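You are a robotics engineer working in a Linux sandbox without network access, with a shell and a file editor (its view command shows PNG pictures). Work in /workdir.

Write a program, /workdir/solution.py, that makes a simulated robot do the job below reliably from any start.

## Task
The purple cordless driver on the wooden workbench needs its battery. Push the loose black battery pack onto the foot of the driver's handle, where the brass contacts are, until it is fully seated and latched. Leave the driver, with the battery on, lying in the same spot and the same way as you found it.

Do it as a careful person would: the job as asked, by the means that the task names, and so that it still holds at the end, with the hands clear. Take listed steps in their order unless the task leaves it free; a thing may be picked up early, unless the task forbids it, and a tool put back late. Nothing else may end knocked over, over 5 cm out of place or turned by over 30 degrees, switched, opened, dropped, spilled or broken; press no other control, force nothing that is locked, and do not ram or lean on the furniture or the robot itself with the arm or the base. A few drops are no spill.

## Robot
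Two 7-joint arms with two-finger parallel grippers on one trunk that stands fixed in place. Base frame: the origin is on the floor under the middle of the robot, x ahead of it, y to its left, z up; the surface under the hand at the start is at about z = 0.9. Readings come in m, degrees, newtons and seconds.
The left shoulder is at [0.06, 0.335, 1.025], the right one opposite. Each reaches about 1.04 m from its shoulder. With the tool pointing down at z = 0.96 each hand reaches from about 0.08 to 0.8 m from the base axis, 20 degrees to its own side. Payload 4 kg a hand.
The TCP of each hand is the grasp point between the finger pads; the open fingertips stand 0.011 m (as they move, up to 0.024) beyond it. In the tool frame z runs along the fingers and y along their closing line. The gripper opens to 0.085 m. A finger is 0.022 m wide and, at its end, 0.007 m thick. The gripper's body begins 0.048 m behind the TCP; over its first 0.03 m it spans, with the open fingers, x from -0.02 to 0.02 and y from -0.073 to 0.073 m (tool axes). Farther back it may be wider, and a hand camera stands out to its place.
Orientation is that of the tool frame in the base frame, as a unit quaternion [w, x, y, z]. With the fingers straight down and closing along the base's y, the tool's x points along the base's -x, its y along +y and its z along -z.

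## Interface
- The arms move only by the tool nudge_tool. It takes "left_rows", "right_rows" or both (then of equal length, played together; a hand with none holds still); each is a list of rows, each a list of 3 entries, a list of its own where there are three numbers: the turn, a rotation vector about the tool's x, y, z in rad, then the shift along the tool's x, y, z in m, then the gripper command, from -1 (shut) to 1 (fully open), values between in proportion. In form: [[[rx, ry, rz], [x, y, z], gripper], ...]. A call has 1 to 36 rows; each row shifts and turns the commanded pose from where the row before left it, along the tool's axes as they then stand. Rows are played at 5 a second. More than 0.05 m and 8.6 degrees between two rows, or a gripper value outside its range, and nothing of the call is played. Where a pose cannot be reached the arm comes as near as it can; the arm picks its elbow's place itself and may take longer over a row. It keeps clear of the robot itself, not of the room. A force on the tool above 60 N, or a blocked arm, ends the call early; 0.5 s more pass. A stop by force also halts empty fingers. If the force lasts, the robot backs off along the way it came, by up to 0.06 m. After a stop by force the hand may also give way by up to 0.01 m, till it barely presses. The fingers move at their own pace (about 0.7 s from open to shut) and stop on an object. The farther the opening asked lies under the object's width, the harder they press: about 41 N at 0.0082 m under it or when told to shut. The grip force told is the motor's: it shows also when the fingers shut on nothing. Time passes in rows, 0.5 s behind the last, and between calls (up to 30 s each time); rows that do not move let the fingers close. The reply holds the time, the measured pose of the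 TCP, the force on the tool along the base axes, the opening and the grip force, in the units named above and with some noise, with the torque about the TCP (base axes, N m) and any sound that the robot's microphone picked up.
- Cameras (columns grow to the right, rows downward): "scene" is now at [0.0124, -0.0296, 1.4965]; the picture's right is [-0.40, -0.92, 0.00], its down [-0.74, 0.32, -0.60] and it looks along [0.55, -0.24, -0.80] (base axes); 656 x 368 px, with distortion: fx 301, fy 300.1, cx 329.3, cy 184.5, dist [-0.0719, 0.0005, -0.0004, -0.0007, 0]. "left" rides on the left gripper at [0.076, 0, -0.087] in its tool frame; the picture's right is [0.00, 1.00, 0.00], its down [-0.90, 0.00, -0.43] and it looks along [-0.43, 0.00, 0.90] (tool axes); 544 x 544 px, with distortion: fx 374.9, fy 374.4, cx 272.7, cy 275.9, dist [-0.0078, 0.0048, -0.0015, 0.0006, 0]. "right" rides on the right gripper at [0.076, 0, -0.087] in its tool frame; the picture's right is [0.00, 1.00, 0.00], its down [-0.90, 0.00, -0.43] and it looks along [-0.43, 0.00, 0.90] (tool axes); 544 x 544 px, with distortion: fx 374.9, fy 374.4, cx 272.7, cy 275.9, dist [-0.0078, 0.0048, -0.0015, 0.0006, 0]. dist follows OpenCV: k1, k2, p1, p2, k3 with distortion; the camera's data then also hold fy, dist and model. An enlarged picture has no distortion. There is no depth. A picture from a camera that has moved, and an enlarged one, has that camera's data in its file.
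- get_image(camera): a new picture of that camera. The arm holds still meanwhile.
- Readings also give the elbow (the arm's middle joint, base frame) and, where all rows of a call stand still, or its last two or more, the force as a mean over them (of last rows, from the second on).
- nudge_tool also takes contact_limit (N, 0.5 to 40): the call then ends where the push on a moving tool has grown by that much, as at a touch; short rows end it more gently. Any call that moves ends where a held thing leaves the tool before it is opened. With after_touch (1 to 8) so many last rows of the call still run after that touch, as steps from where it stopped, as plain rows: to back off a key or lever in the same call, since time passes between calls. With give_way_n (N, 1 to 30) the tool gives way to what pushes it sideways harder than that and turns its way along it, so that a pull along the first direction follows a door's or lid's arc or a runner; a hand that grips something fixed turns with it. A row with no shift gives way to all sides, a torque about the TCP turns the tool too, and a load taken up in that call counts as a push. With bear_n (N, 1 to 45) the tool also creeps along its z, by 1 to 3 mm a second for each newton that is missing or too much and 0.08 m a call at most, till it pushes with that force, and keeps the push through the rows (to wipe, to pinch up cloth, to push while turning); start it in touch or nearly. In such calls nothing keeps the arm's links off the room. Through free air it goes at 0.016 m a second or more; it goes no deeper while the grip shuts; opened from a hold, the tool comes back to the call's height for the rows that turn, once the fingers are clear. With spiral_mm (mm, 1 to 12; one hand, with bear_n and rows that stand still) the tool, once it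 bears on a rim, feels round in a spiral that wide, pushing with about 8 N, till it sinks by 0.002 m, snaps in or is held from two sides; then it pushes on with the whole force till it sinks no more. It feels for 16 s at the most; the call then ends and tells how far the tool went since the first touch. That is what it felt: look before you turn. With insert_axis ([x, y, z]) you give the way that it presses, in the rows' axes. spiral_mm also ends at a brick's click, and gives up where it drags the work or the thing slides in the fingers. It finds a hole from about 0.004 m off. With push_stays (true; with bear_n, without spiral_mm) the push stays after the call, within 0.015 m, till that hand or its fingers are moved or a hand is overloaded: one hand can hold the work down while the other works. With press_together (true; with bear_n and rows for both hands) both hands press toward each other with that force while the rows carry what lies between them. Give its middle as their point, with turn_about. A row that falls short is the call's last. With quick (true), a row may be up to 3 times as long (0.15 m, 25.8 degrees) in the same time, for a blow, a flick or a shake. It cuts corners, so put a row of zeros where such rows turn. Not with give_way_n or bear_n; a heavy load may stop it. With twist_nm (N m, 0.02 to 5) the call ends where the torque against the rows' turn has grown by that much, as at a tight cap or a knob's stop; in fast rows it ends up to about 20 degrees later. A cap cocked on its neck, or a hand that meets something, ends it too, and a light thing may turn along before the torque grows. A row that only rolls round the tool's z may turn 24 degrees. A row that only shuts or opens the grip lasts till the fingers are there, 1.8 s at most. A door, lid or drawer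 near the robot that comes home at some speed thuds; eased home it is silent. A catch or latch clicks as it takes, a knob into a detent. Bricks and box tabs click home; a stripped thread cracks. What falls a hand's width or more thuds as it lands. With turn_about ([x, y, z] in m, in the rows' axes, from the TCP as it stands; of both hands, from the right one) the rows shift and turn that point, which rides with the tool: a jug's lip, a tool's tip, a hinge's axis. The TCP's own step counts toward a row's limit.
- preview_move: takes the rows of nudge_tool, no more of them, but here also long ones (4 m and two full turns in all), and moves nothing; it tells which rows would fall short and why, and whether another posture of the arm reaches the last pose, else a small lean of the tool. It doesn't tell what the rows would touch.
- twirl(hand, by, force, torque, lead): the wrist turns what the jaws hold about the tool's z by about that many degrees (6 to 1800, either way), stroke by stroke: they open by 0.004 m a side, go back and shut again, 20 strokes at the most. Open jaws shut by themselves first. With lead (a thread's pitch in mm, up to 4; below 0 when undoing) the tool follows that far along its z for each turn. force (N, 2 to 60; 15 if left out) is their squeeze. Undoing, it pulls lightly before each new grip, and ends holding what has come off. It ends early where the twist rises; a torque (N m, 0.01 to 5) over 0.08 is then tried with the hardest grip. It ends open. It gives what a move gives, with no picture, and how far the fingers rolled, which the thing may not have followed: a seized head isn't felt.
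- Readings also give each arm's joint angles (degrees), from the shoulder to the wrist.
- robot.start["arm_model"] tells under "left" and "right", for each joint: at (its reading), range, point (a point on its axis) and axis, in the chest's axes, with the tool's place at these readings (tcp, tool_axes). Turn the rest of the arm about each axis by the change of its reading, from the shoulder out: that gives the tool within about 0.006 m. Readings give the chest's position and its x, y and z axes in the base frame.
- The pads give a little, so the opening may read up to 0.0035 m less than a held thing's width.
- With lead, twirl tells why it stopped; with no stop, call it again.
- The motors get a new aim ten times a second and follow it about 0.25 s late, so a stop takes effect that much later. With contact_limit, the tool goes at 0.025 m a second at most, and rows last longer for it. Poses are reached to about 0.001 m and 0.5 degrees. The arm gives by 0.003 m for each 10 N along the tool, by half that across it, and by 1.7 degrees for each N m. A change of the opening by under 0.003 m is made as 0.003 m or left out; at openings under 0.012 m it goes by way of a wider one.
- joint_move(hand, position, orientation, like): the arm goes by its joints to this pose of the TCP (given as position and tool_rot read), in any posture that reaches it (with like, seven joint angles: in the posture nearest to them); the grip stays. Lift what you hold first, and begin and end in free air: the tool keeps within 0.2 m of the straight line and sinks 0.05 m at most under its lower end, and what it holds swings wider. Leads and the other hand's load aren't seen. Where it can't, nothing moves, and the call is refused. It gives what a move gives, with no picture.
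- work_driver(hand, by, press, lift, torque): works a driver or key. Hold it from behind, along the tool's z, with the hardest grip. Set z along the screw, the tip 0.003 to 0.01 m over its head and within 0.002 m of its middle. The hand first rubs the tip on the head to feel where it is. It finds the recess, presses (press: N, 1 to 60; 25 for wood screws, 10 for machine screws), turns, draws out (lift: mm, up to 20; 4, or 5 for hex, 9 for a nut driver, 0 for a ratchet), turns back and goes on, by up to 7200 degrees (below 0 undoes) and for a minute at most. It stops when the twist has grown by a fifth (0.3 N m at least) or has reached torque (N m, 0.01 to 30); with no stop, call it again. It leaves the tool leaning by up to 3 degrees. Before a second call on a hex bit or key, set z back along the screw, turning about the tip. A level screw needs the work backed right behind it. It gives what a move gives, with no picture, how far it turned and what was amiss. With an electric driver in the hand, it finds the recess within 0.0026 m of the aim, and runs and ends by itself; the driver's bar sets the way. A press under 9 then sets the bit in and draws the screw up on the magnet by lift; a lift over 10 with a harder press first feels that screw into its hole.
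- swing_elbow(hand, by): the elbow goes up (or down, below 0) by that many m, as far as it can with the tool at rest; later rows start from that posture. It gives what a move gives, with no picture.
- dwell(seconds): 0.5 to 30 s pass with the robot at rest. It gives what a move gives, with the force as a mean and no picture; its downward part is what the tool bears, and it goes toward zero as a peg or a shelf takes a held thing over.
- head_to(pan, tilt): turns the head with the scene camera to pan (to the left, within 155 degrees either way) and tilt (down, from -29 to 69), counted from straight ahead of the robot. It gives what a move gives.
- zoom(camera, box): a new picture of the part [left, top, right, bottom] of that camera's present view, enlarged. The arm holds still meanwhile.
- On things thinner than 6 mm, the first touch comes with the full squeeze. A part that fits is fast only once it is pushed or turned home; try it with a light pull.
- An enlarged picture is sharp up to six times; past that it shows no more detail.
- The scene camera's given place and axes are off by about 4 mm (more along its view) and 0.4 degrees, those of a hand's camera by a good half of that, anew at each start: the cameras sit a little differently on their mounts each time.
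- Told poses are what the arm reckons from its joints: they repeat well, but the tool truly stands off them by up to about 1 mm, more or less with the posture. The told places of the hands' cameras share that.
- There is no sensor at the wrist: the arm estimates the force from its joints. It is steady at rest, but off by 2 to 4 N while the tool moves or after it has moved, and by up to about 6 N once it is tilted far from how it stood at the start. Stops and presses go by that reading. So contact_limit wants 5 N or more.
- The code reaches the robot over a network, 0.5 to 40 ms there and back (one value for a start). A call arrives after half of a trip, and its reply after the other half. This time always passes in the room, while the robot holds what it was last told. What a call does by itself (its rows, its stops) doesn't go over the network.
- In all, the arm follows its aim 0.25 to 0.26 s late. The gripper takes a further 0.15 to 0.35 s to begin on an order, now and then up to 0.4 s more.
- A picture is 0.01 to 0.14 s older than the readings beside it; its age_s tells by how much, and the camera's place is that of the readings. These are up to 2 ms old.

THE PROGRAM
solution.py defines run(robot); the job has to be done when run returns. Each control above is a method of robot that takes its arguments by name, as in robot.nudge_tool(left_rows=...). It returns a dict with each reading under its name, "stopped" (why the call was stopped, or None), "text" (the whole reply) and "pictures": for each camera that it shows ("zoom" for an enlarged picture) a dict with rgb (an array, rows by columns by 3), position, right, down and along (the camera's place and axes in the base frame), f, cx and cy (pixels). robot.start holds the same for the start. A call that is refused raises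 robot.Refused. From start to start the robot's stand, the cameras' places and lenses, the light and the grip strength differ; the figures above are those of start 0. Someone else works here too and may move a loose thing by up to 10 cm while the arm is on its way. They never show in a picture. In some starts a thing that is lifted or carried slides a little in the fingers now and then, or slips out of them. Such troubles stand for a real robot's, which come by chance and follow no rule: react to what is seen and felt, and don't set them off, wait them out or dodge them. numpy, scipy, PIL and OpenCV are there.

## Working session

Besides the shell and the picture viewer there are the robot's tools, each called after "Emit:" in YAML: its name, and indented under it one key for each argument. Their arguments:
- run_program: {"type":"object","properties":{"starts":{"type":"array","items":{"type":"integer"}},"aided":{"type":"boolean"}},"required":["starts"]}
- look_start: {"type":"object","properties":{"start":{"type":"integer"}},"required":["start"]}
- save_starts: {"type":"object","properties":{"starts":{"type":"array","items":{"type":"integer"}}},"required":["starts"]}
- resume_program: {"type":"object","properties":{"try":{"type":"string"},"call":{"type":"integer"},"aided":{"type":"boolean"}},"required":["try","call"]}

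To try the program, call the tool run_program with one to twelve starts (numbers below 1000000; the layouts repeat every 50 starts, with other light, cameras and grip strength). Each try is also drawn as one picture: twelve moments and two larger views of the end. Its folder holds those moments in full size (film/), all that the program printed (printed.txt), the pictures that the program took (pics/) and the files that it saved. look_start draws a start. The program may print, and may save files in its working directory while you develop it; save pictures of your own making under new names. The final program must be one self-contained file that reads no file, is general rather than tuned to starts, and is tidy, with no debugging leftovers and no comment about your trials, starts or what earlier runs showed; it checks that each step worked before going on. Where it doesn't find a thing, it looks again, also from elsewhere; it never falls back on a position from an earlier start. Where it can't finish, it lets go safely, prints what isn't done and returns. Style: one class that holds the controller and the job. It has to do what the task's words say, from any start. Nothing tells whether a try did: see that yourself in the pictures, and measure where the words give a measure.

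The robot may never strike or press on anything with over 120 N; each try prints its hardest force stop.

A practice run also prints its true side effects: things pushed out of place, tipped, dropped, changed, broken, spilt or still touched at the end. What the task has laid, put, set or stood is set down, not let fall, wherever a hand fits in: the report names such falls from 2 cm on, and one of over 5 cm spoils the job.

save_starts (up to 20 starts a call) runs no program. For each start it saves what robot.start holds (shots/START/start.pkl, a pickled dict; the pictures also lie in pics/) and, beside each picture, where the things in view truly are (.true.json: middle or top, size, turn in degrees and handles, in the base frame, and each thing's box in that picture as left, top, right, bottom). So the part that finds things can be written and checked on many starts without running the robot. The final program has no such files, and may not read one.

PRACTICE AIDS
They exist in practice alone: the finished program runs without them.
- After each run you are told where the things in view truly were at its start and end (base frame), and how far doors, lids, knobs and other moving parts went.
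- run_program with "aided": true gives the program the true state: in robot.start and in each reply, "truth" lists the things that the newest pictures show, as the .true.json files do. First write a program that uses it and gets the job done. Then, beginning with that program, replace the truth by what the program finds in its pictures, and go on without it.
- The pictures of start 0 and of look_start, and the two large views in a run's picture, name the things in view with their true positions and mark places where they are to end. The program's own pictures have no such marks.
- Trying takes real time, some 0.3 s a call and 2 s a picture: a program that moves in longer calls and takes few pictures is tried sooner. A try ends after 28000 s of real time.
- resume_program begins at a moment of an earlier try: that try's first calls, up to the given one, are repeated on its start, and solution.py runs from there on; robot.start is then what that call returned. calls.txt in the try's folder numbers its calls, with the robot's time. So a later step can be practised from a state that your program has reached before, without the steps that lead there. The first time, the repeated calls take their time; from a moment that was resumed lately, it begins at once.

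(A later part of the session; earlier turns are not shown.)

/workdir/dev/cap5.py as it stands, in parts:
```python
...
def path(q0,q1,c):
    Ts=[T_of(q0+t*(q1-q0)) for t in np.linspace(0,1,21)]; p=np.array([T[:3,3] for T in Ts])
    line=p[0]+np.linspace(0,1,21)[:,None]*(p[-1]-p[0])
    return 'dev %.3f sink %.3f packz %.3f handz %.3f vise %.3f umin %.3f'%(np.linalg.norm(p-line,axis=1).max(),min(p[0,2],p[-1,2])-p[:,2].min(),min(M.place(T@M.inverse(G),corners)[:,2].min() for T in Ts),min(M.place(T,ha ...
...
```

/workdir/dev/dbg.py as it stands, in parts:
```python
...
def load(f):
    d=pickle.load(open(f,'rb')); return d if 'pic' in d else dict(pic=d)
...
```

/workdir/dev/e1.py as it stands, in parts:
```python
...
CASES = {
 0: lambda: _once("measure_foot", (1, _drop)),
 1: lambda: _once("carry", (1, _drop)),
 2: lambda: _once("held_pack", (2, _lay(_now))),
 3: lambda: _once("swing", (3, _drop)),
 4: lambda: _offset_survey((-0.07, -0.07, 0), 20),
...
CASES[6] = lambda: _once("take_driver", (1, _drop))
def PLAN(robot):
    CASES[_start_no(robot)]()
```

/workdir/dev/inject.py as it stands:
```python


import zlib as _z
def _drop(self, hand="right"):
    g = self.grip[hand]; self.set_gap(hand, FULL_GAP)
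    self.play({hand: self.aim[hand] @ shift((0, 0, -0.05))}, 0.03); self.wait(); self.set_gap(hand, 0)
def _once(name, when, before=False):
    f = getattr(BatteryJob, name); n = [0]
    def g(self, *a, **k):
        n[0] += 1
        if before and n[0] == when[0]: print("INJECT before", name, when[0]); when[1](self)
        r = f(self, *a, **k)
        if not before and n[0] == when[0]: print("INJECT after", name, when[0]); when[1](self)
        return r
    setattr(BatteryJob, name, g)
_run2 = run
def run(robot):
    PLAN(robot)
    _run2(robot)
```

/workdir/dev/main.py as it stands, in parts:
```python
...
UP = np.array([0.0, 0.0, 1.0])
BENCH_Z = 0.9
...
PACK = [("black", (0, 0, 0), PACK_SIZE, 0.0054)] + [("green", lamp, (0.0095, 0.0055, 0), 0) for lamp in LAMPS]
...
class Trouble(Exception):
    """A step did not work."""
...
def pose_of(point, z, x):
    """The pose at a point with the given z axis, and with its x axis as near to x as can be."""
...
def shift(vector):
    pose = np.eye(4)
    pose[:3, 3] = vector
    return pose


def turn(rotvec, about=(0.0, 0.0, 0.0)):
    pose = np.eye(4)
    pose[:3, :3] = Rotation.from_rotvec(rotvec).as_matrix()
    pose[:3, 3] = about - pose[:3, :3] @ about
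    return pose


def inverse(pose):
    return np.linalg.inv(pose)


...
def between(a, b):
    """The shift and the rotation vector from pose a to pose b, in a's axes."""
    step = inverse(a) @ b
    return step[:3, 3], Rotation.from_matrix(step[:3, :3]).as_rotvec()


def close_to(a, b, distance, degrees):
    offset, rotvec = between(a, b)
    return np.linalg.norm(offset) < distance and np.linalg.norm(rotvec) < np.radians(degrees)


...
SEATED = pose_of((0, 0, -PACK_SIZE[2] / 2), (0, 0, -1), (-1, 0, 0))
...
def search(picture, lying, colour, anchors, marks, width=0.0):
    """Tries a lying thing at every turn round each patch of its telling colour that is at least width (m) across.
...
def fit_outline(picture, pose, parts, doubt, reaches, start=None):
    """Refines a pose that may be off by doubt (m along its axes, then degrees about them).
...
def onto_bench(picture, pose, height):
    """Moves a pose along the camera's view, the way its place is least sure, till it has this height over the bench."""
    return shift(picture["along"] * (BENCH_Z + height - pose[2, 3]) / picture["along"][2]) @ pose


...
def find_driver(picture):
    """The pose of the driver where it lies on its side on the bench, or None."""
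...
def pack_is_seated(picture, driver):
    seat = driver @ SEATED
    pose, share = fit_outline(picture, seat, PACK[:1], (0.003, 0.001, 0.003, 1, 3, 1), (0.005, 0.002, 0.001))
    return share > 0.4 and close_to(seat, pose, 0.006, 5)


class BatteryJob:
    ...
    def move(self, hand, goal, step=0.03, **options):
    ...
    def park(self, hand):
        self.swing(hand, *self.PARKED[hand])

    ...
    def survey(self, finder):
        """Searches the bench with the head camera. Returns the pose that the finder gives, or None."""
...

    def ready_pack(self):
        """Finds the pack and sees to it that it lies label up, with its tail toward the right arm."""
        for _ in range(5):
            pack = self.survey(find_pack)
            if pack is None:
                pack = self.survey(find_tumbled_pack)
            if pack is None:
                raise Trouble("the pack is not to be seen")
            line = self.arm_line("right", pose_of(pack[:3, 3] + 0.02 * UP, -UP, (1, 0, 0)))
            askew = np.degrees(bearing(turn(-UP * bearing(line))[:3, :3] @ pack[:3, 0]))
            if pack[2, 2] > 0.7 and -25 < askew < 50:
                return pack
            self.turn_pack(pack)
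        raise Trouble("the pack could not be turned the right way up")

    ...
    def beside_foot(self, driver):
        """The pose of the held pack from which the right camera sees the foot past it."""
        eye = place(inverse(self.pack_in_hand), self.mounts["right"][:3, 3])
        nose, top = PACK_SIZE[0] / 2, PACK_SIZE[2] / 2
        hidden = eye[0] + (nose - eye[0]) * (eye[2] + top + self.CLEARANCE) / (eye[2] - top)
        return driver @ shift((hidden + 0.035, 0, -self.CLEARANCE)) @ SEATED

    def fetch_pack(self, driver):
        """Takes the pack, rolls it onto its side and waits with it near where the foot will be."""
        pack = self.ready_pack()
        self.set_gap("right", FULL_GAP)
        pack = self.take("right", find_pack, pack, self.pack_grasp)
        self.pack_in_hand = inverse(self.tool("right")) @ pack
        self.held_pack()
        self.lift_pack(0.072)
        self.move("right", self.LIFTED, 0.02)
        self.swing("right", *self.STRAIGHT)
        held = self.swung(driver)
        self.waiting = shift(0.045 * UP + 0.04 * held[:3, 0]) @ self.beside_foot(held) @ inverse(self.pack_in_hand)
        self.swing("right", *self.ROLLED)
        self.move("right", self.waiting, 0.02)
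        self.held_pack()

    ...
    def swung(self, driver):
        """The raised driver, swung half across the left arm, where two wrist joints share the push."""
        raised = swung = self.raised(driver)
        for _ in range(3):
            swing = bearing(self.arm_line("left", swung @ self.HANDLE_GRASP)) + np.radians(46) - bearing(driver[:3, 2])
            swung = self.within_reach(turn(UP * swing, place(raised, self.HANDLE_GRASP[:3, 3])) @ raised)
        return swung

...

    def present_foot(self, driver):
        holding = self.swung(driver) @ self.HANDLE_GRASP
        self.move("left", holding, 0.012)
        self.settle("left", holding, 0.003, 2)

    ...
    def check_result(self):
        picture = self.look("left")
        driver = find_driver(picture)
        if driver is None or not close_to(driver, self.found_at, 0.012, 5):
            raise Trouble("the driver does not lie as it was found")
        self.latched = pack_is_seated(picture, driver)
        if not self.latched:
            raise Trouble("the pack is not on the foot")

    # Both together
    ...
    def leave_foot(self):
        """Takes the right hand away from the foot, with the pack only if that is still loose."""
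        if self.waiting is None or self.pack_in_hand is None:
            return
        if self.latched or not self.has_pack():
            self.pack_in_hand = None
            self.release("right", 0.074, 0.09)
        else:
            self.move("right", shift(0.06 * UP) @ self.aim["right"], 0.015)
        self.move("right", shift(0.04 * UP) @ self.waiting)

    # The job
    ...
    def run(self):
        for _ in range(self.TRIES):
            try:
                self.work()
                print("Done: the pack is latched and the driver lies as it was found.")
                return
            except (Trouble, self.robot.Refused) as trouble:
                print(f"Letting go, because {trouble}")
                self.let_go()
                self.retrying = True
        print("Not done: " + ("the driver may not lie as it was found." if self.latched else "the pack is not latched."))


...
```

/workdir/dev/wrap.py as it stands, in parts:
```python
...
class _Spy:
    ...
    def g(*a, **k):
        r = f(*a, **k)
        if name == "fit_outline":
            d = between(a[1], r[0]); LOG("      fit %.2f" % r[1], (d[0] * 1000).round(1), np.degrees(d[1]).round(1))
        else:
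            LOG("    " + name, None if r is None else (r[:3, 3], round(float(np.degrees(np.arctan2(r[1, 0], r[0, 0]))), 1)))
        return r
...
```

Emit:
run_program:
  starts: [2001,2006,2011,2002,2003,2004,2005,2016]

```text
start 2001: the program ran to its end; ended at 103 s after 75 calls; force stops 0; side effects: none; picture: runs/039_start2001/film.png
truly, at the start (base frame, m): cordless driver middle [0.663, -0.08, 0.928], turned -135.0 degrees; weathered deck board middle [0.41, -0.368, 0.911], turned -137.0 degrees; paint brush middle [0.53, -0.403, 0.908], turned 49.0 degrees; driver trigger middle [0.697, -0.059, 0.928], slid to -0.0 (shut 0.0, open 0.007); direction switch middle [0.771, -0.107, 0.934], turned to 0.0 degrees (shut 0.0, open 56.0)
truly, at the end (base frame, m): cordless driver middle [0.664, -0.079, 0.929], turned -135.0 degrees; battery pack middle [0.631, 0.039, 0.931], turned 45.0 degrees; driver trigger middle [0.698, -0.058, 0.929], slid to -0.0 (shut 0.0, open 0.007); direction switch middle [0.773, -0.106, 0.933], turned to 0.1 degrees (shut 0.0, open 56.0); paint brush middle [0.53, -0.403, 0.908], turned 49.0 degrees; heat gun middle [0.842, -0.415, 0.935], turned 35.0 degrees; weathered deck board middle [0.41, -0.368, 0.911], turned -137.0 degrees; heat gun cord middle [0.913, -0.326, 0.91]; scaled hose barb middle [0.955, -0.007, 0.922], turned 45.0 degrees; ultrasonic bath power button middle [0.988, -0.174, 0.926], slid to -0.0 (shut 0.0, open 0.002); scaled return nozzle middle [1.025, 0.063, 0.914], turned 45.0 degrees; ultrasonic bath timer knob middle [1.027, -0.127, 0.932], turned to 0.0 degrees (shut 0.0, open 270.0)
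truly, parts that move: driver trigger slides from 0 (shut) to 7 (open) mm: -0 at the start, -0 to -0 on the way, -0 at the end; direction switch turns from 0 (shut) to 56 (open) degrees: 0 at the start, 0 to 0.1 on the way, 0.1 at the end; print key slides from 0 (shut) to 4 (open) mm: -0 at the start, -0 to -0 on the way, -0 at the end; word dial turns from 0 (shut) to 140 (open) degrees: 0 at the start, 0 to 0 on the way, 0 at the end; heat gun switch turns from 0 (shut) to 56 (open) degrees: -0 at the start, -0 to -0 on the way, -0 at the end; vice jaw slides from 0 (shut) to 80 (open) mm: -0 at the start, -0 to -0 on the way, -0 at the end; ultrasonic bath timer knob turns from 0 (shut) to 270 (open) degrees: 0 at the start, 0 to 0 on the way, 0 at the end; ultrasonic bath power button slides from 0 (shut) to 2 (open) mm: -0 at the start, -0 to -0 on the way, -0 at the end
PRESS snap [25.1, 32.0]
Done: the pack is latched and the driver lies as it was found.

start 2006: the program ran to its end; ended at 422 s after 322 calls; force stops 0; side effects: driver was pushed out of place; picture: runs/039_start2006/film.png
truly, at the start (base frame, m): cordless driver middle [0.663, -0.079, 0.928], turned -135.0 degrees; weathered deck board middle [0.41, -0.368, 0.911], turned -137.0 degrees; paint brush middle [0.53, -0.403, 0.908], turned 49.0 degrees; driver trigger middle [0.697, -0.059, 0.928], slid to -0.0 (shut 0.0, open 0.007)
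truly, at the end (base frame, m): cordless driver middle [0.619, -0.236, 0.929], turned -135.0 degrees; battery pack middle [0.586, -0.118, 0.93], turned 45.0 degrees; driver trigger middle [0.653, -0.216, 0.929], slid to -0.0 (shut 0.0, open 0.007); direction switch middle [0.727, -0.264, 0.933], turned to 0.1 degrees (shut 0.0, open 56.0); paint brush middle [0.53, -0.403, 0.908], turned 49.0 degrees; heat gun switch middle [0.795, -0.386, 0.981], turned to -0.0 degrees (shut 0.0, open 56.0); weathered deck board middle [0.41, -0.368, 0.911], turned -137.0 degrees; heat gun middle [0.842, -0.414, 0.935], turned 35.0 degrees
truly, parts that move: driver trigger slides from 0 (shut) to 7 (open) mm: -0 at the start, -0 to -0 on the way, -0 at the end; print key slides from 0 (shut) to 4 (open) mm: -0 at the start, -0 to -0 on the way, -0 at the end; word dial turns from 0 (shut) to 140 (open) degrees: 0 at the start, 0 to 0 on the way, 0 at the end; heat gun switch turns from 0 (shut) to 56 (open) degrees: -0 at the start, -0 to -0 on the way, -0 at the end; direction switch turns from 0 (shut) to 56 (open) degrees: 0 at the start, 0 to 0.1 on the way, 0.1 at the end; ultrasonic bath timer knob turns from 0 (shut) to 270 (open) degrees: 0 at the start, 0 to 0 on the way, 0 at the end; ultrasonic bath power button slides from 0 (shut) to 2 (open) mm: -0 at the start, -0 to -0 on the way, -0 at the end; vice jaw slides from 0 (shut) to 80 (open) mm: -0 at the start, -0 to -0 on the way, -0 at the end
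PRESS snap [24.6, 27.3]
Letting go, because the pack is not on the foot
Letting go, because the right hand fell short of its goal
Letting go, because the right hand fell short of its goal
Letting go, because the right hand fell short of its goal
Letting go, because the right hand fell short of its goal
Not done: the pack is not latched.

start 2011: the program ran to its end; ended at 103 s after 76 calls; force stops 0; side effects: none; picture: runs/039_start2011/film.png
truly, at the start (base frame, m): cordless driver middle [0.663, -0.08, 0.928], turned -135.0 degrees; weathered deck board middle [0.41, -0.368, 0.911], turned -137.0 degrees; paint brush middle [0.53, -0.403, 0.908], turned 49.0 degrees; driver trigger middle [0.697, -0.059, 0.928], slid to -0.0 (shut 0.0, open 0.007); direction switch middle [0.771, -0.107, 0.934], turned to 0.0 degrees (shut 0.0, open 56.0)
truly, at the end (base frame, m): cordless driver middle [0.664, -0.079, 0.929], turned -135.0 degrees; battery pack middle [0.63, 0.039, 0.93], turned 45.0 degrees; driver trigger middle [0.698, -0.058, 0.929], slid to -0.0 (shut 0.0, open 0.007); direction switch middle [0.772, -0.106, 0.933], turned to 0.1 degrees (shut 0.0, open 56.0); paint brush middle [0.53, -0.403, 0.908], turned 49.0 degrees; heat gun middle [0.842, -0.415, 0.935], turned 35.0 degrees; weathered deck board middle [0.41, -0.368, 0.911], turned -137.0 degrees; heat gun cord middle [0.913, -0.326, 0.91]; scaled hose barb middle [0.955, -0.007, 0.922], turned 45.0 degrees; ultrasonic bath power button middle [0.988, -0.174, 0.926], slid to -0.0 (shut 0.0, open 0.002); scaled return nozzle middle [1.025, 0.063, 0.914], turned 45.0 degrees; ultrasonic bath timer knob middle [1.027, -0.127, 0.932], turned to 0.0 degrees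 (shut 0.0, open 270.0); tag printer middle [0.592, -0.635, 0.948], turned -135.0 degrees; print key middle [0.556, -0.667, 0.989], slid to -0.0 (shut 0.0, open 0.004)
truly, parts that move: driver trigger slides from 0 (shut) to 7 (open) mm: -0 at the start, -0 to -0 on the way, -0 at the end; direction switch turns from 0 (shut) to 56 (open) degrees: 0 at the start, 0 to 0.1 on the way, 0.1 at the end; print key slides from 0 (shut) to 4 (open) mm: -0 at the start, -0 to -0 on the way, -0 at the end; word dial turns from 0 (shut) to 140 (open) degrees: 0 at the start, 0 to 0 on the way, 0 at the end; heat gun switch turns from 0 (shut) to 56 (open) degrees: -0 at the start, -0 to -0 on the way, -0 at the end; ultrasonic bath timer knob turns from 0 (shut) to 270 (open) degrees: 0 at the start, 0 to 0 on the way, 0 at the end; ultrasonic bath power button slides from 0 (shut) to 2 (open) mm: -0 at the start, -0 to -0 on the way, -0 at the end
PRESS snap [27.8, 30.3]
Done: the pack is latched and the driver lies as it was found.

start 2002: the program ran to its end; ended at 108 s after 76 calls; force stops 0; side effects: none; picture: runs/039_start2002/film.png
truly, at the start (base frame, m): cordless driver middle [0.663, -0.15, 0.928], turned -135.0 degrees; weathered deck board middle [0.41, -0.438, 0.911], turned -137.0 degrees; driver trigger middle [0.697, -0.13, 0.928], slid to -0.0 (shut 0.0, open 0.007)
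truly, at the end (base frame, m): cordless driver middle [0.665, -0.15, 0.929], turned -135.0 degrees; battery pack middle [0.631, -0.032, 0.931], turned 45.0 degrees; driver trigger middle [0.699, -0.129, 0.929], slid to -0.0 (shut 0.0, open 0.007); direction switch middle [0.774, -0.177, 0.933], turned to 0.1 degrees (shut 0.0, open 56.0); paint brush middle [0.53, -0.474, 0.908], turned 49.0 degrees; weathered deck board middle [0.41, -0.438, 0.911], turned -137.0 degrees; heat gun middle [0.842, -0.485, 0.935], turned 35.0 degrees; scaled hose barb middle [0.955, -0.078, 0.922], turned 45.0 degrees; heat gun cord middle [0.913, -0.397, 0.91]; scaled return nozzle middle [1.025, -0.007, 0.914], turned 45.0 degrees; ultrasonic bath power button middle [0.988, -0.245, 0.926], slid to -0.0 (shut 0.0, open 0.002); ultrasonic bath timer knob middle [1.027, -0.198, 0.932], turned to 0.0 degrees (shut 0.0, open 270.0)
truly, parts that move: driver trigger slides from 0 (shut) to 7 (open) mm: -0 at the start, -0 to -0 on the way, -0 at the end; print key slides from 0 (shut) to 4 (open) mm: -0 at the start, -0 to -0 on the way, -0 at the end; word dial turns from 0 (shut) to 140 (open) degrees: 0 at the start, 0 to 0 on the way, 0 at the end; heat gun switch turns from 0 (shut) to 56 (open) degrees: -0 at the start, -0 to -0 on the way, -0 at the end; direction switch turns from 0 (shut) to 56 (open) degrees: 0 at the start, 0 to 0.1 on the way, 0.1 at the end; ultrasonic bath timer knob turns from 0 (shut) to 270 (open) degrees: 0 at the start, 0 to 0 on the way, 0 at the end; ultrasonic bath power button slides from 0 (shut) to 2 (open) mm: -0 at the start, -0 to -0 on the way, -0 at the end
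PRESS snap [22.3, 23.7]
Done: the pack is latched and the driver lies as it was found.

start 2003: the program ran to its end; ended at 101 s after 77 calls; force stops 0; side effects: none; picture: runs/039_start2003/film.png
truly, at the start (base frame, m): cordless driver middle [0.592, -0.15, 0.928], turned -135.0 degrees; weathered deck board middle [0.339, -0.438, 0.911], turned -137.0 degrees; driver trigger middle [0.626, -0.13, 0.928], slid to -0.0 (shut 0.0, open 0.007); paint brush middle [0.46, -0.474, 0.908], turned 49.0 degrees; direction switch middle [0.701, -0.178, 0.934], turned to 0.0 degrees (shut 0.0, open 56.0)
truly, at the end (base frame, m): cordless driver middle [0.593, -0.15, 0.928], turned -135.0 degrees; battery pack middle [0.559, -0.032, 0.93], turned 45.0 degrees; driver trigger middle [0.627, -0.13, 0.929], slid to -0.0 (shut 0.0, open 0.007); direction switch middle [0.701, -0.177, 0.934], turned to 0.1 degrees (shut 0.0, open 56.0); paint brush middle [0.46, -0.474, 0.908], turned 49.0 degrees; weathered deck board middle [0.339, -0.438, 0.911], turned -137.0 degrees; heat gun middle [0.771, -0.485, 0.935], turned 35.0 degrees; scaled hose barb middle [0.884, -0.078, 0.922], turned 45.0 degrees; heat gun cord middle [0.842, -0.397, 0.91]; ultrasonic bath power button middle [0.917, -0.245, 0.926], slid to -0.0 (shut 0.0, open 0.002); scaled return nozzle middle [0.955, -0.007, 0.914], turned 45.0 degrees; word dial middle [0.562, -0.711, 0.995], turned to 0.0 degrees (shut 0.0, open 140.0); ultrasonic bath timer knob middle [0.956, -0.198, 0.932], turned to 0.0 degrees (shut 0.0, open 270.0)
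truly, parts that move: driver trigger slides from 0 (shut) to 7 (open) mm: -0 at the start, -0 to -0 on the way, -0 at the end; direction switch turns from 0 (shut) to 56 (open) degrees: 0 at the start, 0 to 0.1 on the way, 0.1 at the end; word dial turns from 0 (shut) to 140 (open) degrees: 0 at the start, 0 to 0 on the way, 0 at the end; heat gun switch turns from 0 (shut) to 56 (open) degrees: -0 at the start, -0 to -0 on the way, -0 at the end; print key slides from 0 (shut) to 4 (open) mm: -0 at the start, -0 to -0 on the way, -0 at the end; ultrasonic bath timer knob turns from 0 (shut) to 270 (open) degrees: 0 at the start, 0 to 0 on the way, 0 at the end; ultrasonic bath power button slides from 0 (shut) to 2 (open) mm: -0 at the start, -0 to -0 on the way, -0 at the end
SLID [-1.6 -0.1 -6.4] [-0.1  4.9 -0.6]
SLID [ 0.3 -0.1 -4.5] [-0.1  1.6  0.1]
PRESS snap [23.4, 24.1]
Done: the pack is latched and the driver lies as it was found.

start 2004: the program ran to its end; ended at 104 s after 73 calls; force stops 0; side effects: none; picture: runs/039_start2004/film.png
truly, at the start (base frame, m): cordless driver middle [0.627, -0.115, 0.928], turned -135.0 degrees; weathered deck board middle [0.375, -0.403, 0.911], turned -137.0 degrees; driver trigger middle [0.661, -0.094, 0.928], slid to -0.0 (shut 0.0, open 0.007); paint brush middle [0.495, -0.439, 0.908], turned 49.0 degrees
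truly, at the end (base frame, m): cordless driver middle [0.627, -0.116, 0.929], turned -135.0 degrees; battery pack middle [0.594, 0.002, 0.93], turned 45.0 degrees; driver trigger middle [0.661, -0.095, 0.929], slid to -0.0 (shut 0.0, open 0.007); direction switch middle [0.736, -0.143, 0.933], turned to 0.1 degrees (shut 0.0, open 56.0); paint brush middle [0.495, -0.439, 0.908], turned 49.0 degrees; heat gun middle [0.807, -0.45, 0.935], turned 35.0 degrees; weathered deck board middle [0.375, -0.403, 0.911], turned -137.0 degrees; heat gun cord middle [0.877, -0.362, 0.91]; scaled hose barb middle [0.919, -0.043, 0.922], turned 45.0 degrees; ultrasonic bath power button middle [0.953, -0.21, 0.926], slid to -0.0 (shut 0.0, open 0.002); scaled return nozzle middle [0.99, 0.028, 0.914], turned 45.0 degrees; ultrasonic bath timer knob middle [0.991, -0.162, 0.932], turned to 0.0 degrees (shut 0.0, open 270.0)
truly, parts that move: driver trigger slides from 0 (shut) to 7 (open) mm: -0 at the start, -0 to -0 on the way, -0 at the end; print key slides from 0 (shut) to 4 (open) mm: -0 at the start, -0 to -0 on the way, -0 at the end; word dial turns from 0 (shut) to 140 (open) degrees: 0 at the start, 0 to 0 on the way, 0 at the end; heat gun switch turns from 0 (shut) to 56 (open) degrees: -0 at the start, -0 to -0 on the way, -0 at the end; direction switch turns from 0 (shut) to 56 (open) degrees: 0 at the start, 0 to 0.1 on the way, 0.1 at the end; ultrasonic bath timer knob turns from 0 (shut) to 270 (open) degrees: 0 at the start, 0 to 0 on the way, 0 at the end; ultrasonic bath power button slides from 0 (shut) to 2 (open) mm: -0 at the start, -0 to -0 on the way, -0 at the end
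PRESS snap [18.5, 19.8]
Done: the pack is latched and the driver lies as it was found.

start 2005: the program ran to its end; ended at 104 s after 73 calls; force stops 0; side effects: none; picture: runs/039_start2005/film.png
truly, at the start (base frame, m): cordless driver middle [0.592, -0.08, 0.928], turned -135.0 degrees; driver trigger middle [0.626, -0.059, 0.928], slid to -0.0 (shut 0.0, open 0.007); weathered deck board middle [0.339, -0.368, 0.911], turned -137.0 degrees; paint brush middle [0.46, -0.403, 0.908], turned 49.0 degrees; direction switch middle [0.701, -0.107, 0.934], turned to 0.0 degrees (shut 0.0, open 56.0); heat gun middle [0.771, -0.415, 0.935], turned 35.0 degrees
truly, at the end (base frame, m): cordless driver middle [0.591, -0.083, 0.929], turned -135.0 degrees; battery pack middle [0.557, 0.035, 0.93], turned 45.0 degrees; driver trigger middle [0.625, -0.062, 0.929], slid to -0.0 (shut 0.0, open 0.007); direction switch middle [0.699, -0.11, 0.933], turned to 0.1 degrees (shut 0.0, open 56.0); paint brush middle [0.46, -0.403, 0.908], turned 49.0 degrees; weathered deck board middle [0.339, -0.368, 0.911], turned -137.0 degrees; heat gun middle [0.771, -0.415, 0.935], turned 35.0 degrees; scaled hose barb middle [0.884, -0.007, 0.922], turned 45.0 degrees; heat gun cord middle [0.842, -0.326, 0.91]; ultrasonic bath power button middle [0.917, -0.174, 0.926], slid to -0.0 (shut 0.0, open 0.002); scaled return nozzle middle [0.955, 0.063, 0.914], turned 45.0 degrees; word dial middle [0.562, -0.64, 0.995], turned to 0.0 degrees (shut 0.0, open 140.0); ultrasonic bath timer knob middle [0.956, -0.127, 0.932], turned to 0.0 degrees (shut 0.0, open 270.0)
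truly, parts that move: driver trigger slides from 0 (shut) to 7 (open) mm: -0 at the start, -0 to -0 on the way, -0 at the end; direction switch turns from 0 (shut) to 56 (open) degrees: 0 at the start, 0 to 0.1 on the way, 0.1 at the end; print key slides from 0 (shut) to 4 (open) mm: -0 at the start, -0 to -0 on the way, -0 at the end; word dial turns from 0 (shut) to 140 (open) degrees: 0 at the start, 0 to 0 on the way, 0 at the end; heat gun switch turns from 0 (shut) to 56 (open) degrees: -0 at the start, -0 to -0 on the way, -0 at the end; ultrasonic bath timer knob turns from 0 (shut) to 270 (open) degrees: 0 at the start, 0 to 0 on the way, 0 at the end; ultrasonic bath power button slides from 0 (shut) to 2 (open) mm: -0 at the start, -0 to -0 on the way, -0 at the end; odd bits drawer slides from 0 (shut) to 115 (open) mm: 0 at the start, 0 to 0 on the way, 0 at the end
PRESS snap [18.2, 20.8]
Done: the pack is latched and the driver lies as it was found.

start 2016: the program ran to its end; ended at 140 s after 116 calls; force stops 0; side effects: none; picture: runs/039_start2016/film.png
truly, at the start (base frame, m): cordless driver middle [0.663, -0.08, 0.928], turned -135.0 degrees; weathered deck board middle [0.41, -0.368, 0.911], turned -137.0 degrees; paint brush middle [0.53, -0.403, 0.908], turned 49.0 degrees
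truly, at the end (base frame, m): cordless driver middle [0.664, -0.079, 0.929], turned -134.0 degrees; battery pack middle [0.629, 0.038, 0.93], turned 46.0 degrees; driver trigger middle [0.697, -0.059, 0.929], slid to -0.0 (shut 0.0, open 0.007); direction switch middle [0.773, -0.106, 0.933], turned to 0.1 degrees (shut 0.0, open 56.0); paint brush middle [0.53, -0.403, 0.908], turned 49.0 degrees; heat gun middle [0.842, -0.415, 0.935], turned 35.0 degrees; weathered deck board middle [0.41, -0.368, 0.911], turned -137.0 degrees; heat gun cord middle [0.913, -0.326, 0.91]; scaled hose barb middle [0.955, -0.007, 0.922], turned 45.0 degrees; ultrasonic bath power button middle [0.988, -0.174, 0.926], slid to -0.0 (shut 0.0, open 0.002); scaled return nozzle middle [1.025, 0.063, 0.914], turned 45.0 degrees; ultrasonic bath timer knob middle [1.027, -0.127, 0.932], turned to 0.0 degrees (shut 0.0, open 270.0); tag printer middle [0.592, -0.635, 0.948], turned -135.0 degrees
truly, parts that move: word dial turns from 0 (shut) to 140 (open) degrees: 0 at the start, 0 to 0 on the way, 0 at the end; heat gun switch turns from 0 (shut) to 56 (open) degrees: -0 at the start, -0 to -0 on the way, -0 at the end; print key slides from 0 (shut) to 4 (open) mm: -0 at the start, -0 to -0 on the way, -0 at the end; direction switch turns from 0 (shut) to 56 (open) degrees: 0 at the start, 0 to 0.1 on the way, 0.1 at the end; driver trigger slides from 0 (shut) to 7 (open) mm: -0 at the start, -0 to -0 on the way, -0 at the end; ultrasonic bath timer knob turns from 0 (shut) to 270 (open) degrees: 0 at the start, 0 to 0 on the way, 0 at the end; ultrasonic bath power button slides from 0 (shut) to 2 (open) mm: -0 at the start, -0 to -0 on the way, -0 at the end
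PRESS NONE 46.3
NOT HOLDING
PRESS snap [24.5, 27.0]
Done: the pack is latched and the driver lies as it was found.
```

```bash
cd /workdir; grep -n "snap\|pull" runs/039_start2006/log.txt | cut -c1-200; awk '/PRESS snap/{f=1} f' runs/039_start2006/log.txt | sed -n '1,24p' | cut -c1-170; ls runs/039_start2006/z*.pkl | head -20 | xargs -n1 basename | tr '\n' ' '; echo; echo == 2016;  awk '/find_foot/{f=1} f' runs/039_start2016/log.txt | grep -v "^#" | cut -c1-150 | awk 'NR<14 || (NR<50 && NR%3==0) || NR>=50' | head -60
```

```text
84:#62 81.9 l [0.6903, -0.0076, 0.9549] g40.0 F[23, 9, -11] q r [0.6182, -0.0544, 0.9705] g59.9 F[-23, -8, 6] q  ['heard: snap']
88:PRESS snap [24.6, 27.3]
90:      pull 8.1 N, 0.1 mm
92:      pull 1.9 N, -0.1 mm
PRESS snap [24.6, 27.3]
#64 84.2 r [0.6127, -0.0577, 0.9719] g59.9 F[9, 1, -7] q[-24, 53, -35, 111, 76, -48, 65]  
      pull 8.1 N, 0.1 mm
#65 85.3 r [0.6156, -0.0554, 0.9713] g59.9 F[3, -1, -5] q[-23, 53, -35, 110, 77, -48, 65]  
      pull 1.9 N, -0.1 mm
#66 86.4 r [0.6149, -0.0546, 0.9721] g74.5 F[1, 0, -1] q[-23, 54, -35, 110, 76, -48, 66]  
#67 88.3 r [0.5765, -0.1357, 0.9862] g74.5 F[3, 1, -1] q[-34, 49, -33, 116, 87, -54, 61]  
#68 90.0 r [0.6348, -0.2353, 1.0694] g74.5 F[2, 2, -1] q[-40, 42, -28, 98, 106, -64, 30]  
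#69 94.1 l [0.6937, -0.0131, 0.9526] g40.0 F[-1, 1, -12] q[28, 57, 3, 32, -5, 82, 19]  
#70 96.6 l [0.6914, -0.0096, 0.9339] g40.0 F[2, 1, -4] q[24, 44, -2, 68, -11, 44, 27]  
#71 98.3 l [0.6916, -0.0097, 0.934] g65.6 F[0, 2, -1] q[24, 44, -2, 68, -11, 44, 27]  
#72 100.9 l [0.6455, 0.0363, 1.0584] g65.6 F[-1, 2, -2] q[20, 30, -2, 70, -11, 55, 27]  
  #74 zoom left []
      fit 0.78 [-4.4 10.5  4. ] [-0.1  3.1 -0. ]
    find_driver (array([0.6472, 0.0263, 0.928 ]), -135.1)
      fit 0.66 [-0.3  7.6  0.7] [ 0.8 -0.3  0.8]
#75 106.3 l [0.42, 0.38, 1.1501] g65.6 F[1, 0, 0] q[-9, 7, 0, 80, 0, 93, 98]  
#76 107.5 r [0.6202, -0.2007, 1.0354] g74.5 F[2, 1, -1] q[-40, 39, -35, 120, 72, -50, 62]  
#77 110.4 r [0.6594, -0.1599, 1.0304] g74.5 F[2, -1, -1] q[-15, 25, -36, 117, -14, -19, 27]  
#78 111.2 l [0.4203, 0.3798, 1.1499] g65.6 F[-1, 0, 1] q[-8, 7, 0, 80, 0, 93, 98]  
#79 117.5 r [0.42, -0.3998, 1.1502] g74.5 F[1, 0, 0] q[-18, 8, -8, 79, 1, 93, 83]  
  #83 zoom scene []
      fit 0.58 [-12.5  11.3  12.3] [-0.1  3.6  0. ]
    find_driver (array([0.6493, 0.0178, 0.928 ]), -135.6)
z006.pkl z010.pkl z014.pkl z017.pkl z022.pkl z029.pkl z033.pkl z036.pkl z044.pkl z047.pkl z050.pkl z074.pkl z083.pkl z087.pkl z091.pkl z095.pkl z099.pkl z103.pkl z107.pkl z112.pkl 
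== 2016
    find_foot (array([ 0.6402, -0.0317,  0.9647]), -75.8)
  #49 zoom right []
      fit 0.78 [ 0.1  0.  -0.2] [ 0.3 -0.  -0.1]
    find_held_pack (array([ 0.5964, -0.0426,  0.9751]), 104.4)
    SLID [ 0.4  0.1 -0.2] [ 0.3 -0.  -0.1]
  #57 zoom right []
      fit 0.76 [ 0.1 -0.1 -0.2] [-0.2  0.1 -0.1]
    find_held_pack (array([ 0.6186, -0.0378,  0.9699]), 104.3)
    SLID [-0.3 -0.1 -0.2] [-0.2  0.1 -0.1]
      F [-0.  0.  1.] rel [0.6 0.5 0.3] [ 0.1 -0.1 -0.1]
      F [-1.  1.  1.] rel [ 0.   0.2 -0.5] [ 0.2 -0.1 -0.1]
      F [-0.  1.  3.] rel [-0.7  1.1 -0.4] [ 0.2 -0.  -0.2]
      F [-1.  2.  5.] rel [-0.2  0.7 -0.4] [-0.2  0.1 -0.2]
      F [-2.  2.  9.] rel [-0.6  0.8 -0.6] [ 0.7 -0.  -0.1]
      F [-2.  1. 18.] rel [-0.8  1.1 -0.8] [ 0.2  0.1 -0. ]
      F [-5.  2. 27.] rel [-0.8  1.  -1. ] [ 0.6  0.2 -0.1]
      F [-4.  1. 36.] rel [-1.1  1.3 -0.9] [ 0.5 -0.   0.2]
      F [-5.  0. 45.] rel [-1.4  1.2 -1.5] [ 1.1 -0.2  0.2]
      F [-0. -1.  4.] rel [-1.1  0.4 -2.1] [-0.2 -0.  -0.3]
  #82 zoom right []
    SLID [ 1.  -0.   1.4] [ 0.3 -0.7 -0. ]
    find_foot (array([ 0.6427, -0.0309,  0.9702]), -74.9)
    find_held_pack (array([ 0.6006, -0.0434,  0.9844]), 104.8)
      fit 0.76 [ 2.3 -0.2  0.3] [ 0.  -4.9 -0. ]
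      F [-1.  0.  2.] rel [0.5 0.1 2. ] [0.1 0.3 0.2]
      F [-1.  1.  7.] rel [ 0.  -0.2  1.6] [ 0.3 -0.2 -0.4]
      F [-0.  1.  8.] rel [ 0.3 -0.   1.8] [-0.1  0.2  0.1]
      F [-1.  1. 12.] rel [0.3 0.  1.4] [ 0.  -0.2  0.3]
      F [-1.  1. 15.] rel [ 0.2 -0.1  1.6] [0.1 0.2 0.1]
      F [-1.  2. 16.] rel [ 0.1 -0.   1.4] [0.2 0.1 0.3]
      F [-1.  3. 20.] rel [ 0.1 -0.   1.3] [ 0.2 -0.3 -0.1]
      F [-0.  3. 21.] rel [-0.   0.3  1.5] [ 0.   0.2 -0.3]
      F [ 0.  2. 25.] rel [-0.2  0.2  1. ] [ 0.6 -0.5 -0.2]
      F [ 0.  2. 27.] rel [0.2 0.1 0.3] [ 0.2 -0.  -0. ]
      F [-1. -1.  3.] rel [ 0.  -0.2  0.3] [ 0.2 -0.   0.1]
PRESS snap [24.5, 27.0]
      pull 7.8 N, -0.0 mm
      pull 1.9 N, 0.2 mm
  #116 zoom left []
      fit 0.78 [-4.4  6.6  2.6] [-0.1  2.8 -0. ]
    find_driver (array([0.6438, 0.0246, 0.928 ]), -134.8)
      fit 0.81 [-0.5  3.9 -0.3] [-3.1 -0.2  0.4]
```

```bash
cd /workdir; python - <<'EOF'
s=open('dev/main.py').read()
def rep(a,b):
    global s
    assert s.count(a)==1,(s.count(a),a)
    s=s.replace(a,b)
rep('''    return share > 0.4 and close_to(seat, pose, 0.006, 5)
''','''    return share > 0.4 and close_to(seat, onto_bench(picture, pose, seat[2, 3] - BENCH_Z), 0.006, 7)
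''')
rep('''    def ready_pack(self):
''','''    def locate_pack(self):
        for finder in (find_pack, find_tumbled_pack):
            pack = self.survey(finder)
            if pack is not None:
                return pack
        raise Trouble("the pack is not to be seen")

    def ready_pack(self):
''')
rep('''            pack = self.survey(find_pack)
            if pack is None:
                pack = self.survey(find_tumbled_pack)
            if pack is None:
                raise Trouble("the pack is not to be seen")
''','''            pack = self.locate_pack()
''')
rep('''        self.latched = pack_is_seated(picture, driver)
        if not self.latched:
            raise Trouble("the pack is not on the foot")
''','''        if not pack_is_seated(picture, driver):
            self.park("left")
            self.latched = close_to(driver @ SEATED, self.locate_pack(), 0.035, 181)
        if not self.latched:
            raise Trouble("the pack has come off the foot")
''')
rep('''            self.latched = close_to(driver @ SEATED, self.locate_pack(), 0.035, 181)
''','''            self.latched = np.linalg.norm(between(driver @ SEATED, self.locate_pack())[0]) < 0.035
''')
rep('''        print("Not done: " + ("the driver may not lie as it was found." if self.latched else "the pack is not latched."))
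''','''        print("Not done: " + ("the pack was latched, but the driver was not seen lying as it was found, with the pack on."
                              if self.latched else "the pack is not latched."))
''')
open('dev/main.py','w').write(s)
EOF
cp dev/main.py /tmp/mainT.py
cat > dev/t_seat.py <<'EOF'
import sys,pickle,glob,re,numpy as np
sys.path.insert(0,'/tmp')
import mainT as M
from multiprocessing import Pool
def one(job):
    f,on=job
    pic=pickle.load(open(f,'rb'))['pic']; d=M.find_driver(pic)
    if d is None: return f,on,None
    seat=d@M.SEATED
    pose,share=M.fit_outline(pic,seat,M.PACK[:1],(0.003,0.001,0.003,1,3,1),(0.005,0.002,0.001))
    o,r=M.between(seat,M.onto_bench(pic,pose,seat[2,3]-M.BENCH_Z))
    return f,on,(share,1000*np.linalg.norm(o),np.degrees(np.linalg.norm(r)),M.pack_is_seated(pic,d))
jobs=[]
for l in sorted(glob.glob('runs/0[23]*/log.txt')):
    T=open(l).read()
    if 'PRESS snap' not in T: continue
    a,b=T.split('PRESS snap')[0],T.split('PRESS snap')[-1]
    za,zb=re.findall(r'#(\d+) zoom left',a),re.findall(r'#(\d+) zoom left',b)
    if zb: jobs.append((l[:-7]+'z%03d.pkl'%int(zb[-1]),True))
    if za and len(jobs)%4==0: jobs.append((l[:-7]+'z%03d.pkl'%int(za[0]),False))
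import os
jobs=[j for j in jobs if os.path.exists(j[0])]
R=Pool(4).map(one,jobs)
for on in (True,False):
    a=np.array([r[2] for r in R if r[1]==on and r[2] is not None],float)
    print('pack on' if on else 'no pack',len(a),'min',a.min(0).round(2),'max',a.max(0).round(2),'no driver',[r[0] for r in R if r[1]==on and r[2] is None])
print([ (r[0],np.round(r[2],2)) for r in R if r[2] is not None and r[2][3]!=r[1]])
EOF
OMP_NUM_THREADS=1 timeout 550 python dev/t_seat.py
```

```text
pack on 42 min [0.66 0.14 1.2  1.  ] max [0.97 1.81 4.53 1.  ] no driver []
no pack 15 min [0.27 0.52 0.17 0.  ] max [ 0.42 10.52  3.65  0.  ] no driver []
[]
```

```bash
cd /workdir; sed -i 's/return share > 0.4 and close_to(seat, onto/return share > 0.5 and close_to(seat, onto/' dev/main.py; grep -B1 "find_foot" runs/039_start*/log.txt | grep fit | cut -c6-; grep -v "fit \|      F " runs/039_start2016/log.txt | awk '/find_foot/{f=1} f' | sed -n '1,16p' | cut -c1-150; python - <<'EOF'
import glob,re,numpy as np
out=[]
for f in sorted(glob.glob('/workdir/runs/03[0-9]*/log.txt')):
    L=open(f).read().split('\n')
    i=[k for k,l in enumerate(L) if 'heard: snap' in l and ' q r ' in l]
    if not i: continue
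    F=[l for l in L[:i[0]] if l.startswith('      F')]
    if not F: continue
    out.append([float(v) for v in re.search(r'rel \[([^\]]*)\]',F[-1]).group(1).split()])
a=np.array(out);print(len(a),a.mean(0).round(2),a.std(0).round(2),a.min(0),a.max(0))
EOF
```

```text
039_start2001/log.txt-      fit 0.88 [-3.2  0.3  3.3] [ 2.1 -0.1 -0. ]
039_start2002/log.txt-      fit 0.83 [-3.1  0.3  3.8] [2.9 0.4 0.1]
039_start2003/log.txt-      fit 0.87 [-4.9  0.1  5.3] [ 2.7 -0.   0.2]
039_start2004/log.txt-      fit 0.87 [-3.1 -0.1  3.6] [ 2.  -0.1 -0.6]
039_start2005/log.txt-      fit 0.88 [-0.3  0.3  0.4] [3.1 0.7 0.1]
039_start2006/log.txt-      fit 0.81 [ 3.1 -0.3 -3. ] [ 2.5 -0.2  0.3]
039_start2011/log.txt-      fit 0.82 [-3.6  0.2  3.6] [2.5 0.2 0.4]
039_start2016/log.txt-      fit 0.85 [-3.5  0.1  3.8] [ 2.9  0.1 -0.4]
039_start2016/log.txt-      fit 0.86 [-1.6  0.2  1.9] [-3.6 -1.   0.2]
    find_foot (array([ 0.6402, -0.0317,  0.9647]), -75.8)
#47 72.2 r [0.5929, -0.0621, 0.9788] g60.1 F[-2, 1, -4] q[-25, 51, -35, 114, 76, -49, 67]  
  #49 zoom right []
    find_held_pack (array([ 0.5964, -0.0426,  0.9751]), 104.4)
    SLID [ 0.4  0.1 -0.2] [ 0.3 -0.  -0.1]
#50 74.9 r [0.6151, -0.0574, 0.9729] g60.1 F[-2, 1, -4] q[-23, 53, -34, 110, 77, -48, 65]  
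#51 75.6 r [0.6152, -0.0559, 0.9743] g60.1 F[-1, 1, -5] q[-23, 53, -35, 110, 77, -48, 65]  
#52 76.3 r [0.615, -0.0574, 0.9744] g60.1 F[-2, 1, -5] q[-24, 53, -34, 110, 78, -48, 65]  
#53 77.1 r [0.6148, -0.056, 0.9743] g60.1 F[-2, 1, -5] q[-23, 53, -35, 111, 76, -48, 67]  
#54 77.8 r [0.6154, -0.0573, 0.9736] g60.1 F[-2, 2, -4] q[-24, 53, -35, 110, 78, -48, 65]  
#55 78.5 r [0.6152, -0.0571, 0.9736] g60.1 F[-2, 2, -4] q[-24, 53, -35, 110, 78, -48, 65]  
  #57 zoom right []
    find_held_pack (array([ 0.6186, -0.0378,  0.9699]), 104.3)
    SLID [-0.3 -0.1 -0.2] [-0.2  0.1 -0.1]
#58 80.5 l [0.6888, -0.011, 0.9557] g40.0 F[0, 0, -8] q r [0.6166, -0.0561, 0.9737] g60.1 F[-2, 1, -4] q  
#59 81.2 l [0.6889, -0.0108, 0.9556] g40.0 F[1, 0, -8] q r [0.6177, -0.0562, 0.9736] g60.1 F[-2, 1, -3] q  
36 [-0.47 -0.78  0.17] [0.34 0.9  0.77] [-1.8 -2.9 -2.4] [0.  0.6 1.8]
```

```bash
cd /workdir; python - <<'EOF'
import glob,re,numpy as np
np.set_printoptions(precision=1,suppress=True,legacy='1.25')
rows=[]
for f in sorted(glob.glob('/workdir/runs/03[0-9]*/log.txt'))+sorted(glob.glob('/workdir/runs/029*/log.txt')):
    L=open(f).read().split('\n')
    cur=[];snap=None
    for k,l in enumerate(L):
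        if 'heard: snap' in l and ' q r ' in l and snap is None: snap=len(cur)
        if l.startswith('      F'):
            m=re.findall(r'\[([^\]]*)\]',l); cur.append([float(v) for g in m for v in g.split()])
        if l.startswith('PRESS'):
            a=np.array(cur)
            if len(a)>4:
                c=np.argmax(a[:,2]>6); e=(snap-1) if snap else np.argmax(a[:,2])
                rows.append((f.split('/')[3],snap is not None,a[c,3:6],a[e,3:6],a[e,:3],a[-1,3:6]))
            cur=[];snap=None
ok=[r for r in rows if r[1]]
for i,n in ((2,'contact'),(3,'before snap'),(4,'force'),(5,'relaxed')):
    a=np.array([r[i] for r in ok]);print(n,len(a),a.mean(0),a.std(0),a.min(0),a.max(0))
for r in rows:
    if not r[1]: print(r)
EOF
```

```text
contact 37 [-0.1 -0.5  1.1] [0.3 0.6 0.6] [-0.7 -1.6 -0.3] [0.4 0.7 2.3]
before snap 37 [-0.5 -0.8  0.2] [0.3 0.9 0.8] [-1.8 -2.9 -2.4] [0.  0.6 1.8]
force 37 [-0.9  3.4 23.4] [1.1 2.1 4.4] [-4. -1. 16.] [ 2.  7. 33.]
relaxed 37 [-0.7 -1.  -0.8] [0.5 0.9 1.1] [-2.4 -3.  -4.9] [0.  0.7 1.3]
('035_start7', False, array([ 0.5,  0. , -1.1]), array([ 0. , -0.9, -2.2]), array([ 2., -4., 44.]), array([-1.7, -2.5, -2.3]))
('035_start9', False, array([-35.2,  -1.5,   2.4]), array([-35.7,  -2.7,  -1. ]), array([-8., 24., 24.]), array([-36. ,  -1.3,  -1.2]))
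('036_start9', False, array([-36.5,  -0.7,  30. ]), array([-36.5,   0.3,  25.3]), array([-4.,  1., 13.]), array([-35. ,  -0.9, -12.3]))
('039_start2016', False, array([-0.4,  1.1, -0.6]), array([-1.6,  1.4, -1.7]), array([-4., -1., 46.]), array([-1.1,  0.4, -2.1]))
```

```bash
cd /workdir; cp dev/main.py /tmp/mainT.py; cat > dev/t_foot2.py <<'EOF'
import sys,pickle,glob,re,os,numpy as np
sys.path.insert(0,'/tmp')
import mainT as M
from multiprocessing import Pool
np.set_printoptions(precision=1,suppress=True,legacy='1.25',linewidth=200)
def jobs():
    for f in sorted(glob.glob('runs/03[0-9]*/log.txt'))+sorted(glob.glob('runs/029*/log.txt')):
        L=open(f).read().split('\n'); z=None; foot=None; cur=[]
        if any('INJECT' in l for l in open(f[:-7]+'printed.txt')): continue
        for k,l in enumerate(L):
            m=re.match(r'  #(\d+) zoom right',l)
            if m: z=int(m.group(1))
            if l.startswith('    find_foot ('):
                v=[float(x) for x in re.findall(r'-?\d+\.\d*',l)]
                d=[float(x) for x in re.findall(r'-?\d+\.\d*',L[k-1])]
                foot=(z,v,d); cur=[]
            if l.startswith('      F'):
                cur.append([float(v) for g in re.findall(r'\[([^\]]*)\]',l) for v in g.split()])
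            if l.startswith('PRESS') and len(cur)>4:
                a=np.array(cur); c=np.argmax(a[:,2]>6)
                yield f[:-7],foot,a[c:c+3,3:6].mean(0),'snap' in l
def one(j):
    run,(z,v,d),rel,ok=j
    pic=pickle.load(open(run+'z%03d.pkl'%z,'rb'))['pic']
    yaw=np.radians(v[3]); x=np.array([np.cos(yaw),np.sin(yaw),0])
    P=M.pose_of(v[:3],np.cross(x,-M.UP),x)@M.turn((-np.radians(15),0,0))
    seq=[]
    Q,_=M.fit_outline(pic,P,M.FOOT,(0.005,0.005,0.005,5,3,2),(0.002,0.0015,0.0008,0.0005))
    for i in range(3):
        seq.append(1000*M.between(P,Q)[0][2])
        Q,s=M.fit_outline(pic,Q,M.FOOT,(0.005,0.005,0.005,5,3,2),(0.0008,0.0005))
    return run,ok,d[3],rel[2],seq,s
if __name__=='__main__':
    R=Pool(4).map(one,list(jobs()))
    for r in R: print(r[0][5:],r[1],'first dz',r[2],'contact %.1f'%r[3],np.array(r[4]),'%.2f'%r[5])
    a=np.array([[r[2],r[3],*r[4]] for r in R])
    print(a.std(0),np.corrcoef(a.T)[1].round(2).tolist(),(a[:,1]+a[:,4]).std())
EOF
OMP_NUM_THREADS=1 timeout 550 python dev/t_foot2.py
```

```text
030_start100/ True first dz 4.1 contact 1.5 [0.1 0.1 0.1] 0.88
030_start151/ True first dz 1.8 contact 2.0 [0. 0. 0.] 0.84
030_start202/ True first dz 2.7 contact 0.5 [-0. -0. -0.] 0.88
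030_start253/ True first dz 5.4 contact 2.3 [-0. -0. -0.] 0.83
030_start304/ True first dz -2.3 contact 0.9 [-0. -0. -0.] 0.88
030_start355/ True first dz 0.1 contact 1.3 [0. 0. 0.] 0.86
030_start406/ True first dz 0.3 contact 0.4 [-0. -0. -0.] 0.88
030_start457/ True first dz 7.1 contact 1.1 [0. 0. 0.] 0.87
030_start508/ True first dz 1.0 contact 1.3 [0. 0. 0.] 0.91
030_start559/ True first dz 1.1 contact 1.1 [-0. -0. -0.] 0.90
030_start610/ True first dz -2.0 contact 1.7 [-0. -0. -0.] 0.90
030_start661/ True first dz 0.3 contact 1.5 [-0. -0. -0.] 0.86
039_start2001/ True first dz 3.3 contact 0.6 [0. 0. 0.] 0.88
039_start2002/ True first dz 3.8 contact 0.8 [-0. -0. -0.] 0.83
039_start2003/ True first dz 5.3 contact 1.4 [0. 0. 0.] 0.87
039_start2004/ True first dz 3.6 contact 1.7 [-0. -0. -0.] 0.87
039_start2005/ True first dz 0.4 contact 0.9 [0. 0. 0.] 0.88
039_start2006/ True first dz -3.0 contact -0.1 [-0. -0. -0.] 0.81
039_start2011/ True first dz 3.6 contact 0.7 [0. 0. 0.] 0.82
039_start2016/ False first dz 3.8 contact -0.6 [-0.1 -0.1 -0.1] 0.85
039_start2016/ True first dz 1.9 contact 1.6 [-0. -0. -0.] 0.86
[2.6 0.7 0.  0.  0. ] [0.17, 1.0, 0.26, 0.27, 0.28] 0.6737360639179922
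```

```bash
cd /workdir; python - <<'EOF'
s=open('dev/main.py').read()
def rep(a,b):
    global s
    assert s.count(a)==1,(s.count(a),a)
    s=s.replace(a,b)
rep('''    def fetch_pack(self, driver):
''','''    def waiting_pose(self, driver):
        """The right hand's pose a little above and beside where the lying driver's foot will be held."""
        held = self.swung(driver)
        return shift(0.045 * UP + 0.04 * held[:3, 0]) @ self.beside_foot(held) @ inverse(self.pack_in_hand)

    def fetch_pack(self, driver):
''')
rep('''        held = self.swung(driver)
        self.waiting = shift(0.045 * UP + 0.04 * held[:3, 0]) @ self.beside_foot(held) @ inverse(self.pack_in_hand)
''','''        self.waiting = self.waiting_pose(driver)
''')
rep('''    def present_foot(self, driver):
''','''    def present_foot(self, driver):
        self.waiting = self.waiting_pose(driver)
        self.move("right", self.waiting, 0.02)
''')
rep('''        self.move("right", shift(0.04 * UP) @ self.waiting)
''','''        self.move("right", shift(0.08 * UP) @ self.waiting)
''')
open('dev/main.py','w').write(s)
s=open('dev/e1.py').read()
s=s.replace('''def PLAN(robot):''','''def _offset_driver(d):
    f = BatteryJob.survey; n = [0]
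    def g(self, finder):
        p = f(self, finder); n[0] += 1
        if n[0] == 1: print("INJECT driver offset", d); p = shift(d) @ p
        return p
    BatteryJob.survey = g
def _unseated():
    print("INJECT not seated"); globals()["pack_is_seated"] = lambda *a: False
def _fail(self): raise Trouble("injected")
CASES[0] = lambda: _offset_driver((0.07, 0.07, 0))
CASES[2] = lambda: _offset_driver((-0.07, 0.07, 0))
CASES[1] = _unseated
CASES[4] = lambda: _once("lift_pack", (1, _fail))
CASES[5] = lambda: _once("line_up", (1, _fail))
def PLAN(robot):''')
open('dev/e1.py','w').write(s)
EOF
cat dev/main.py dev/wrap.py dev/inject.py dev/e0.py dev/e1.py > solution.py; python -c "import ast;ast.parse(open('solution.py').read())"
```

```text
(no output)
```

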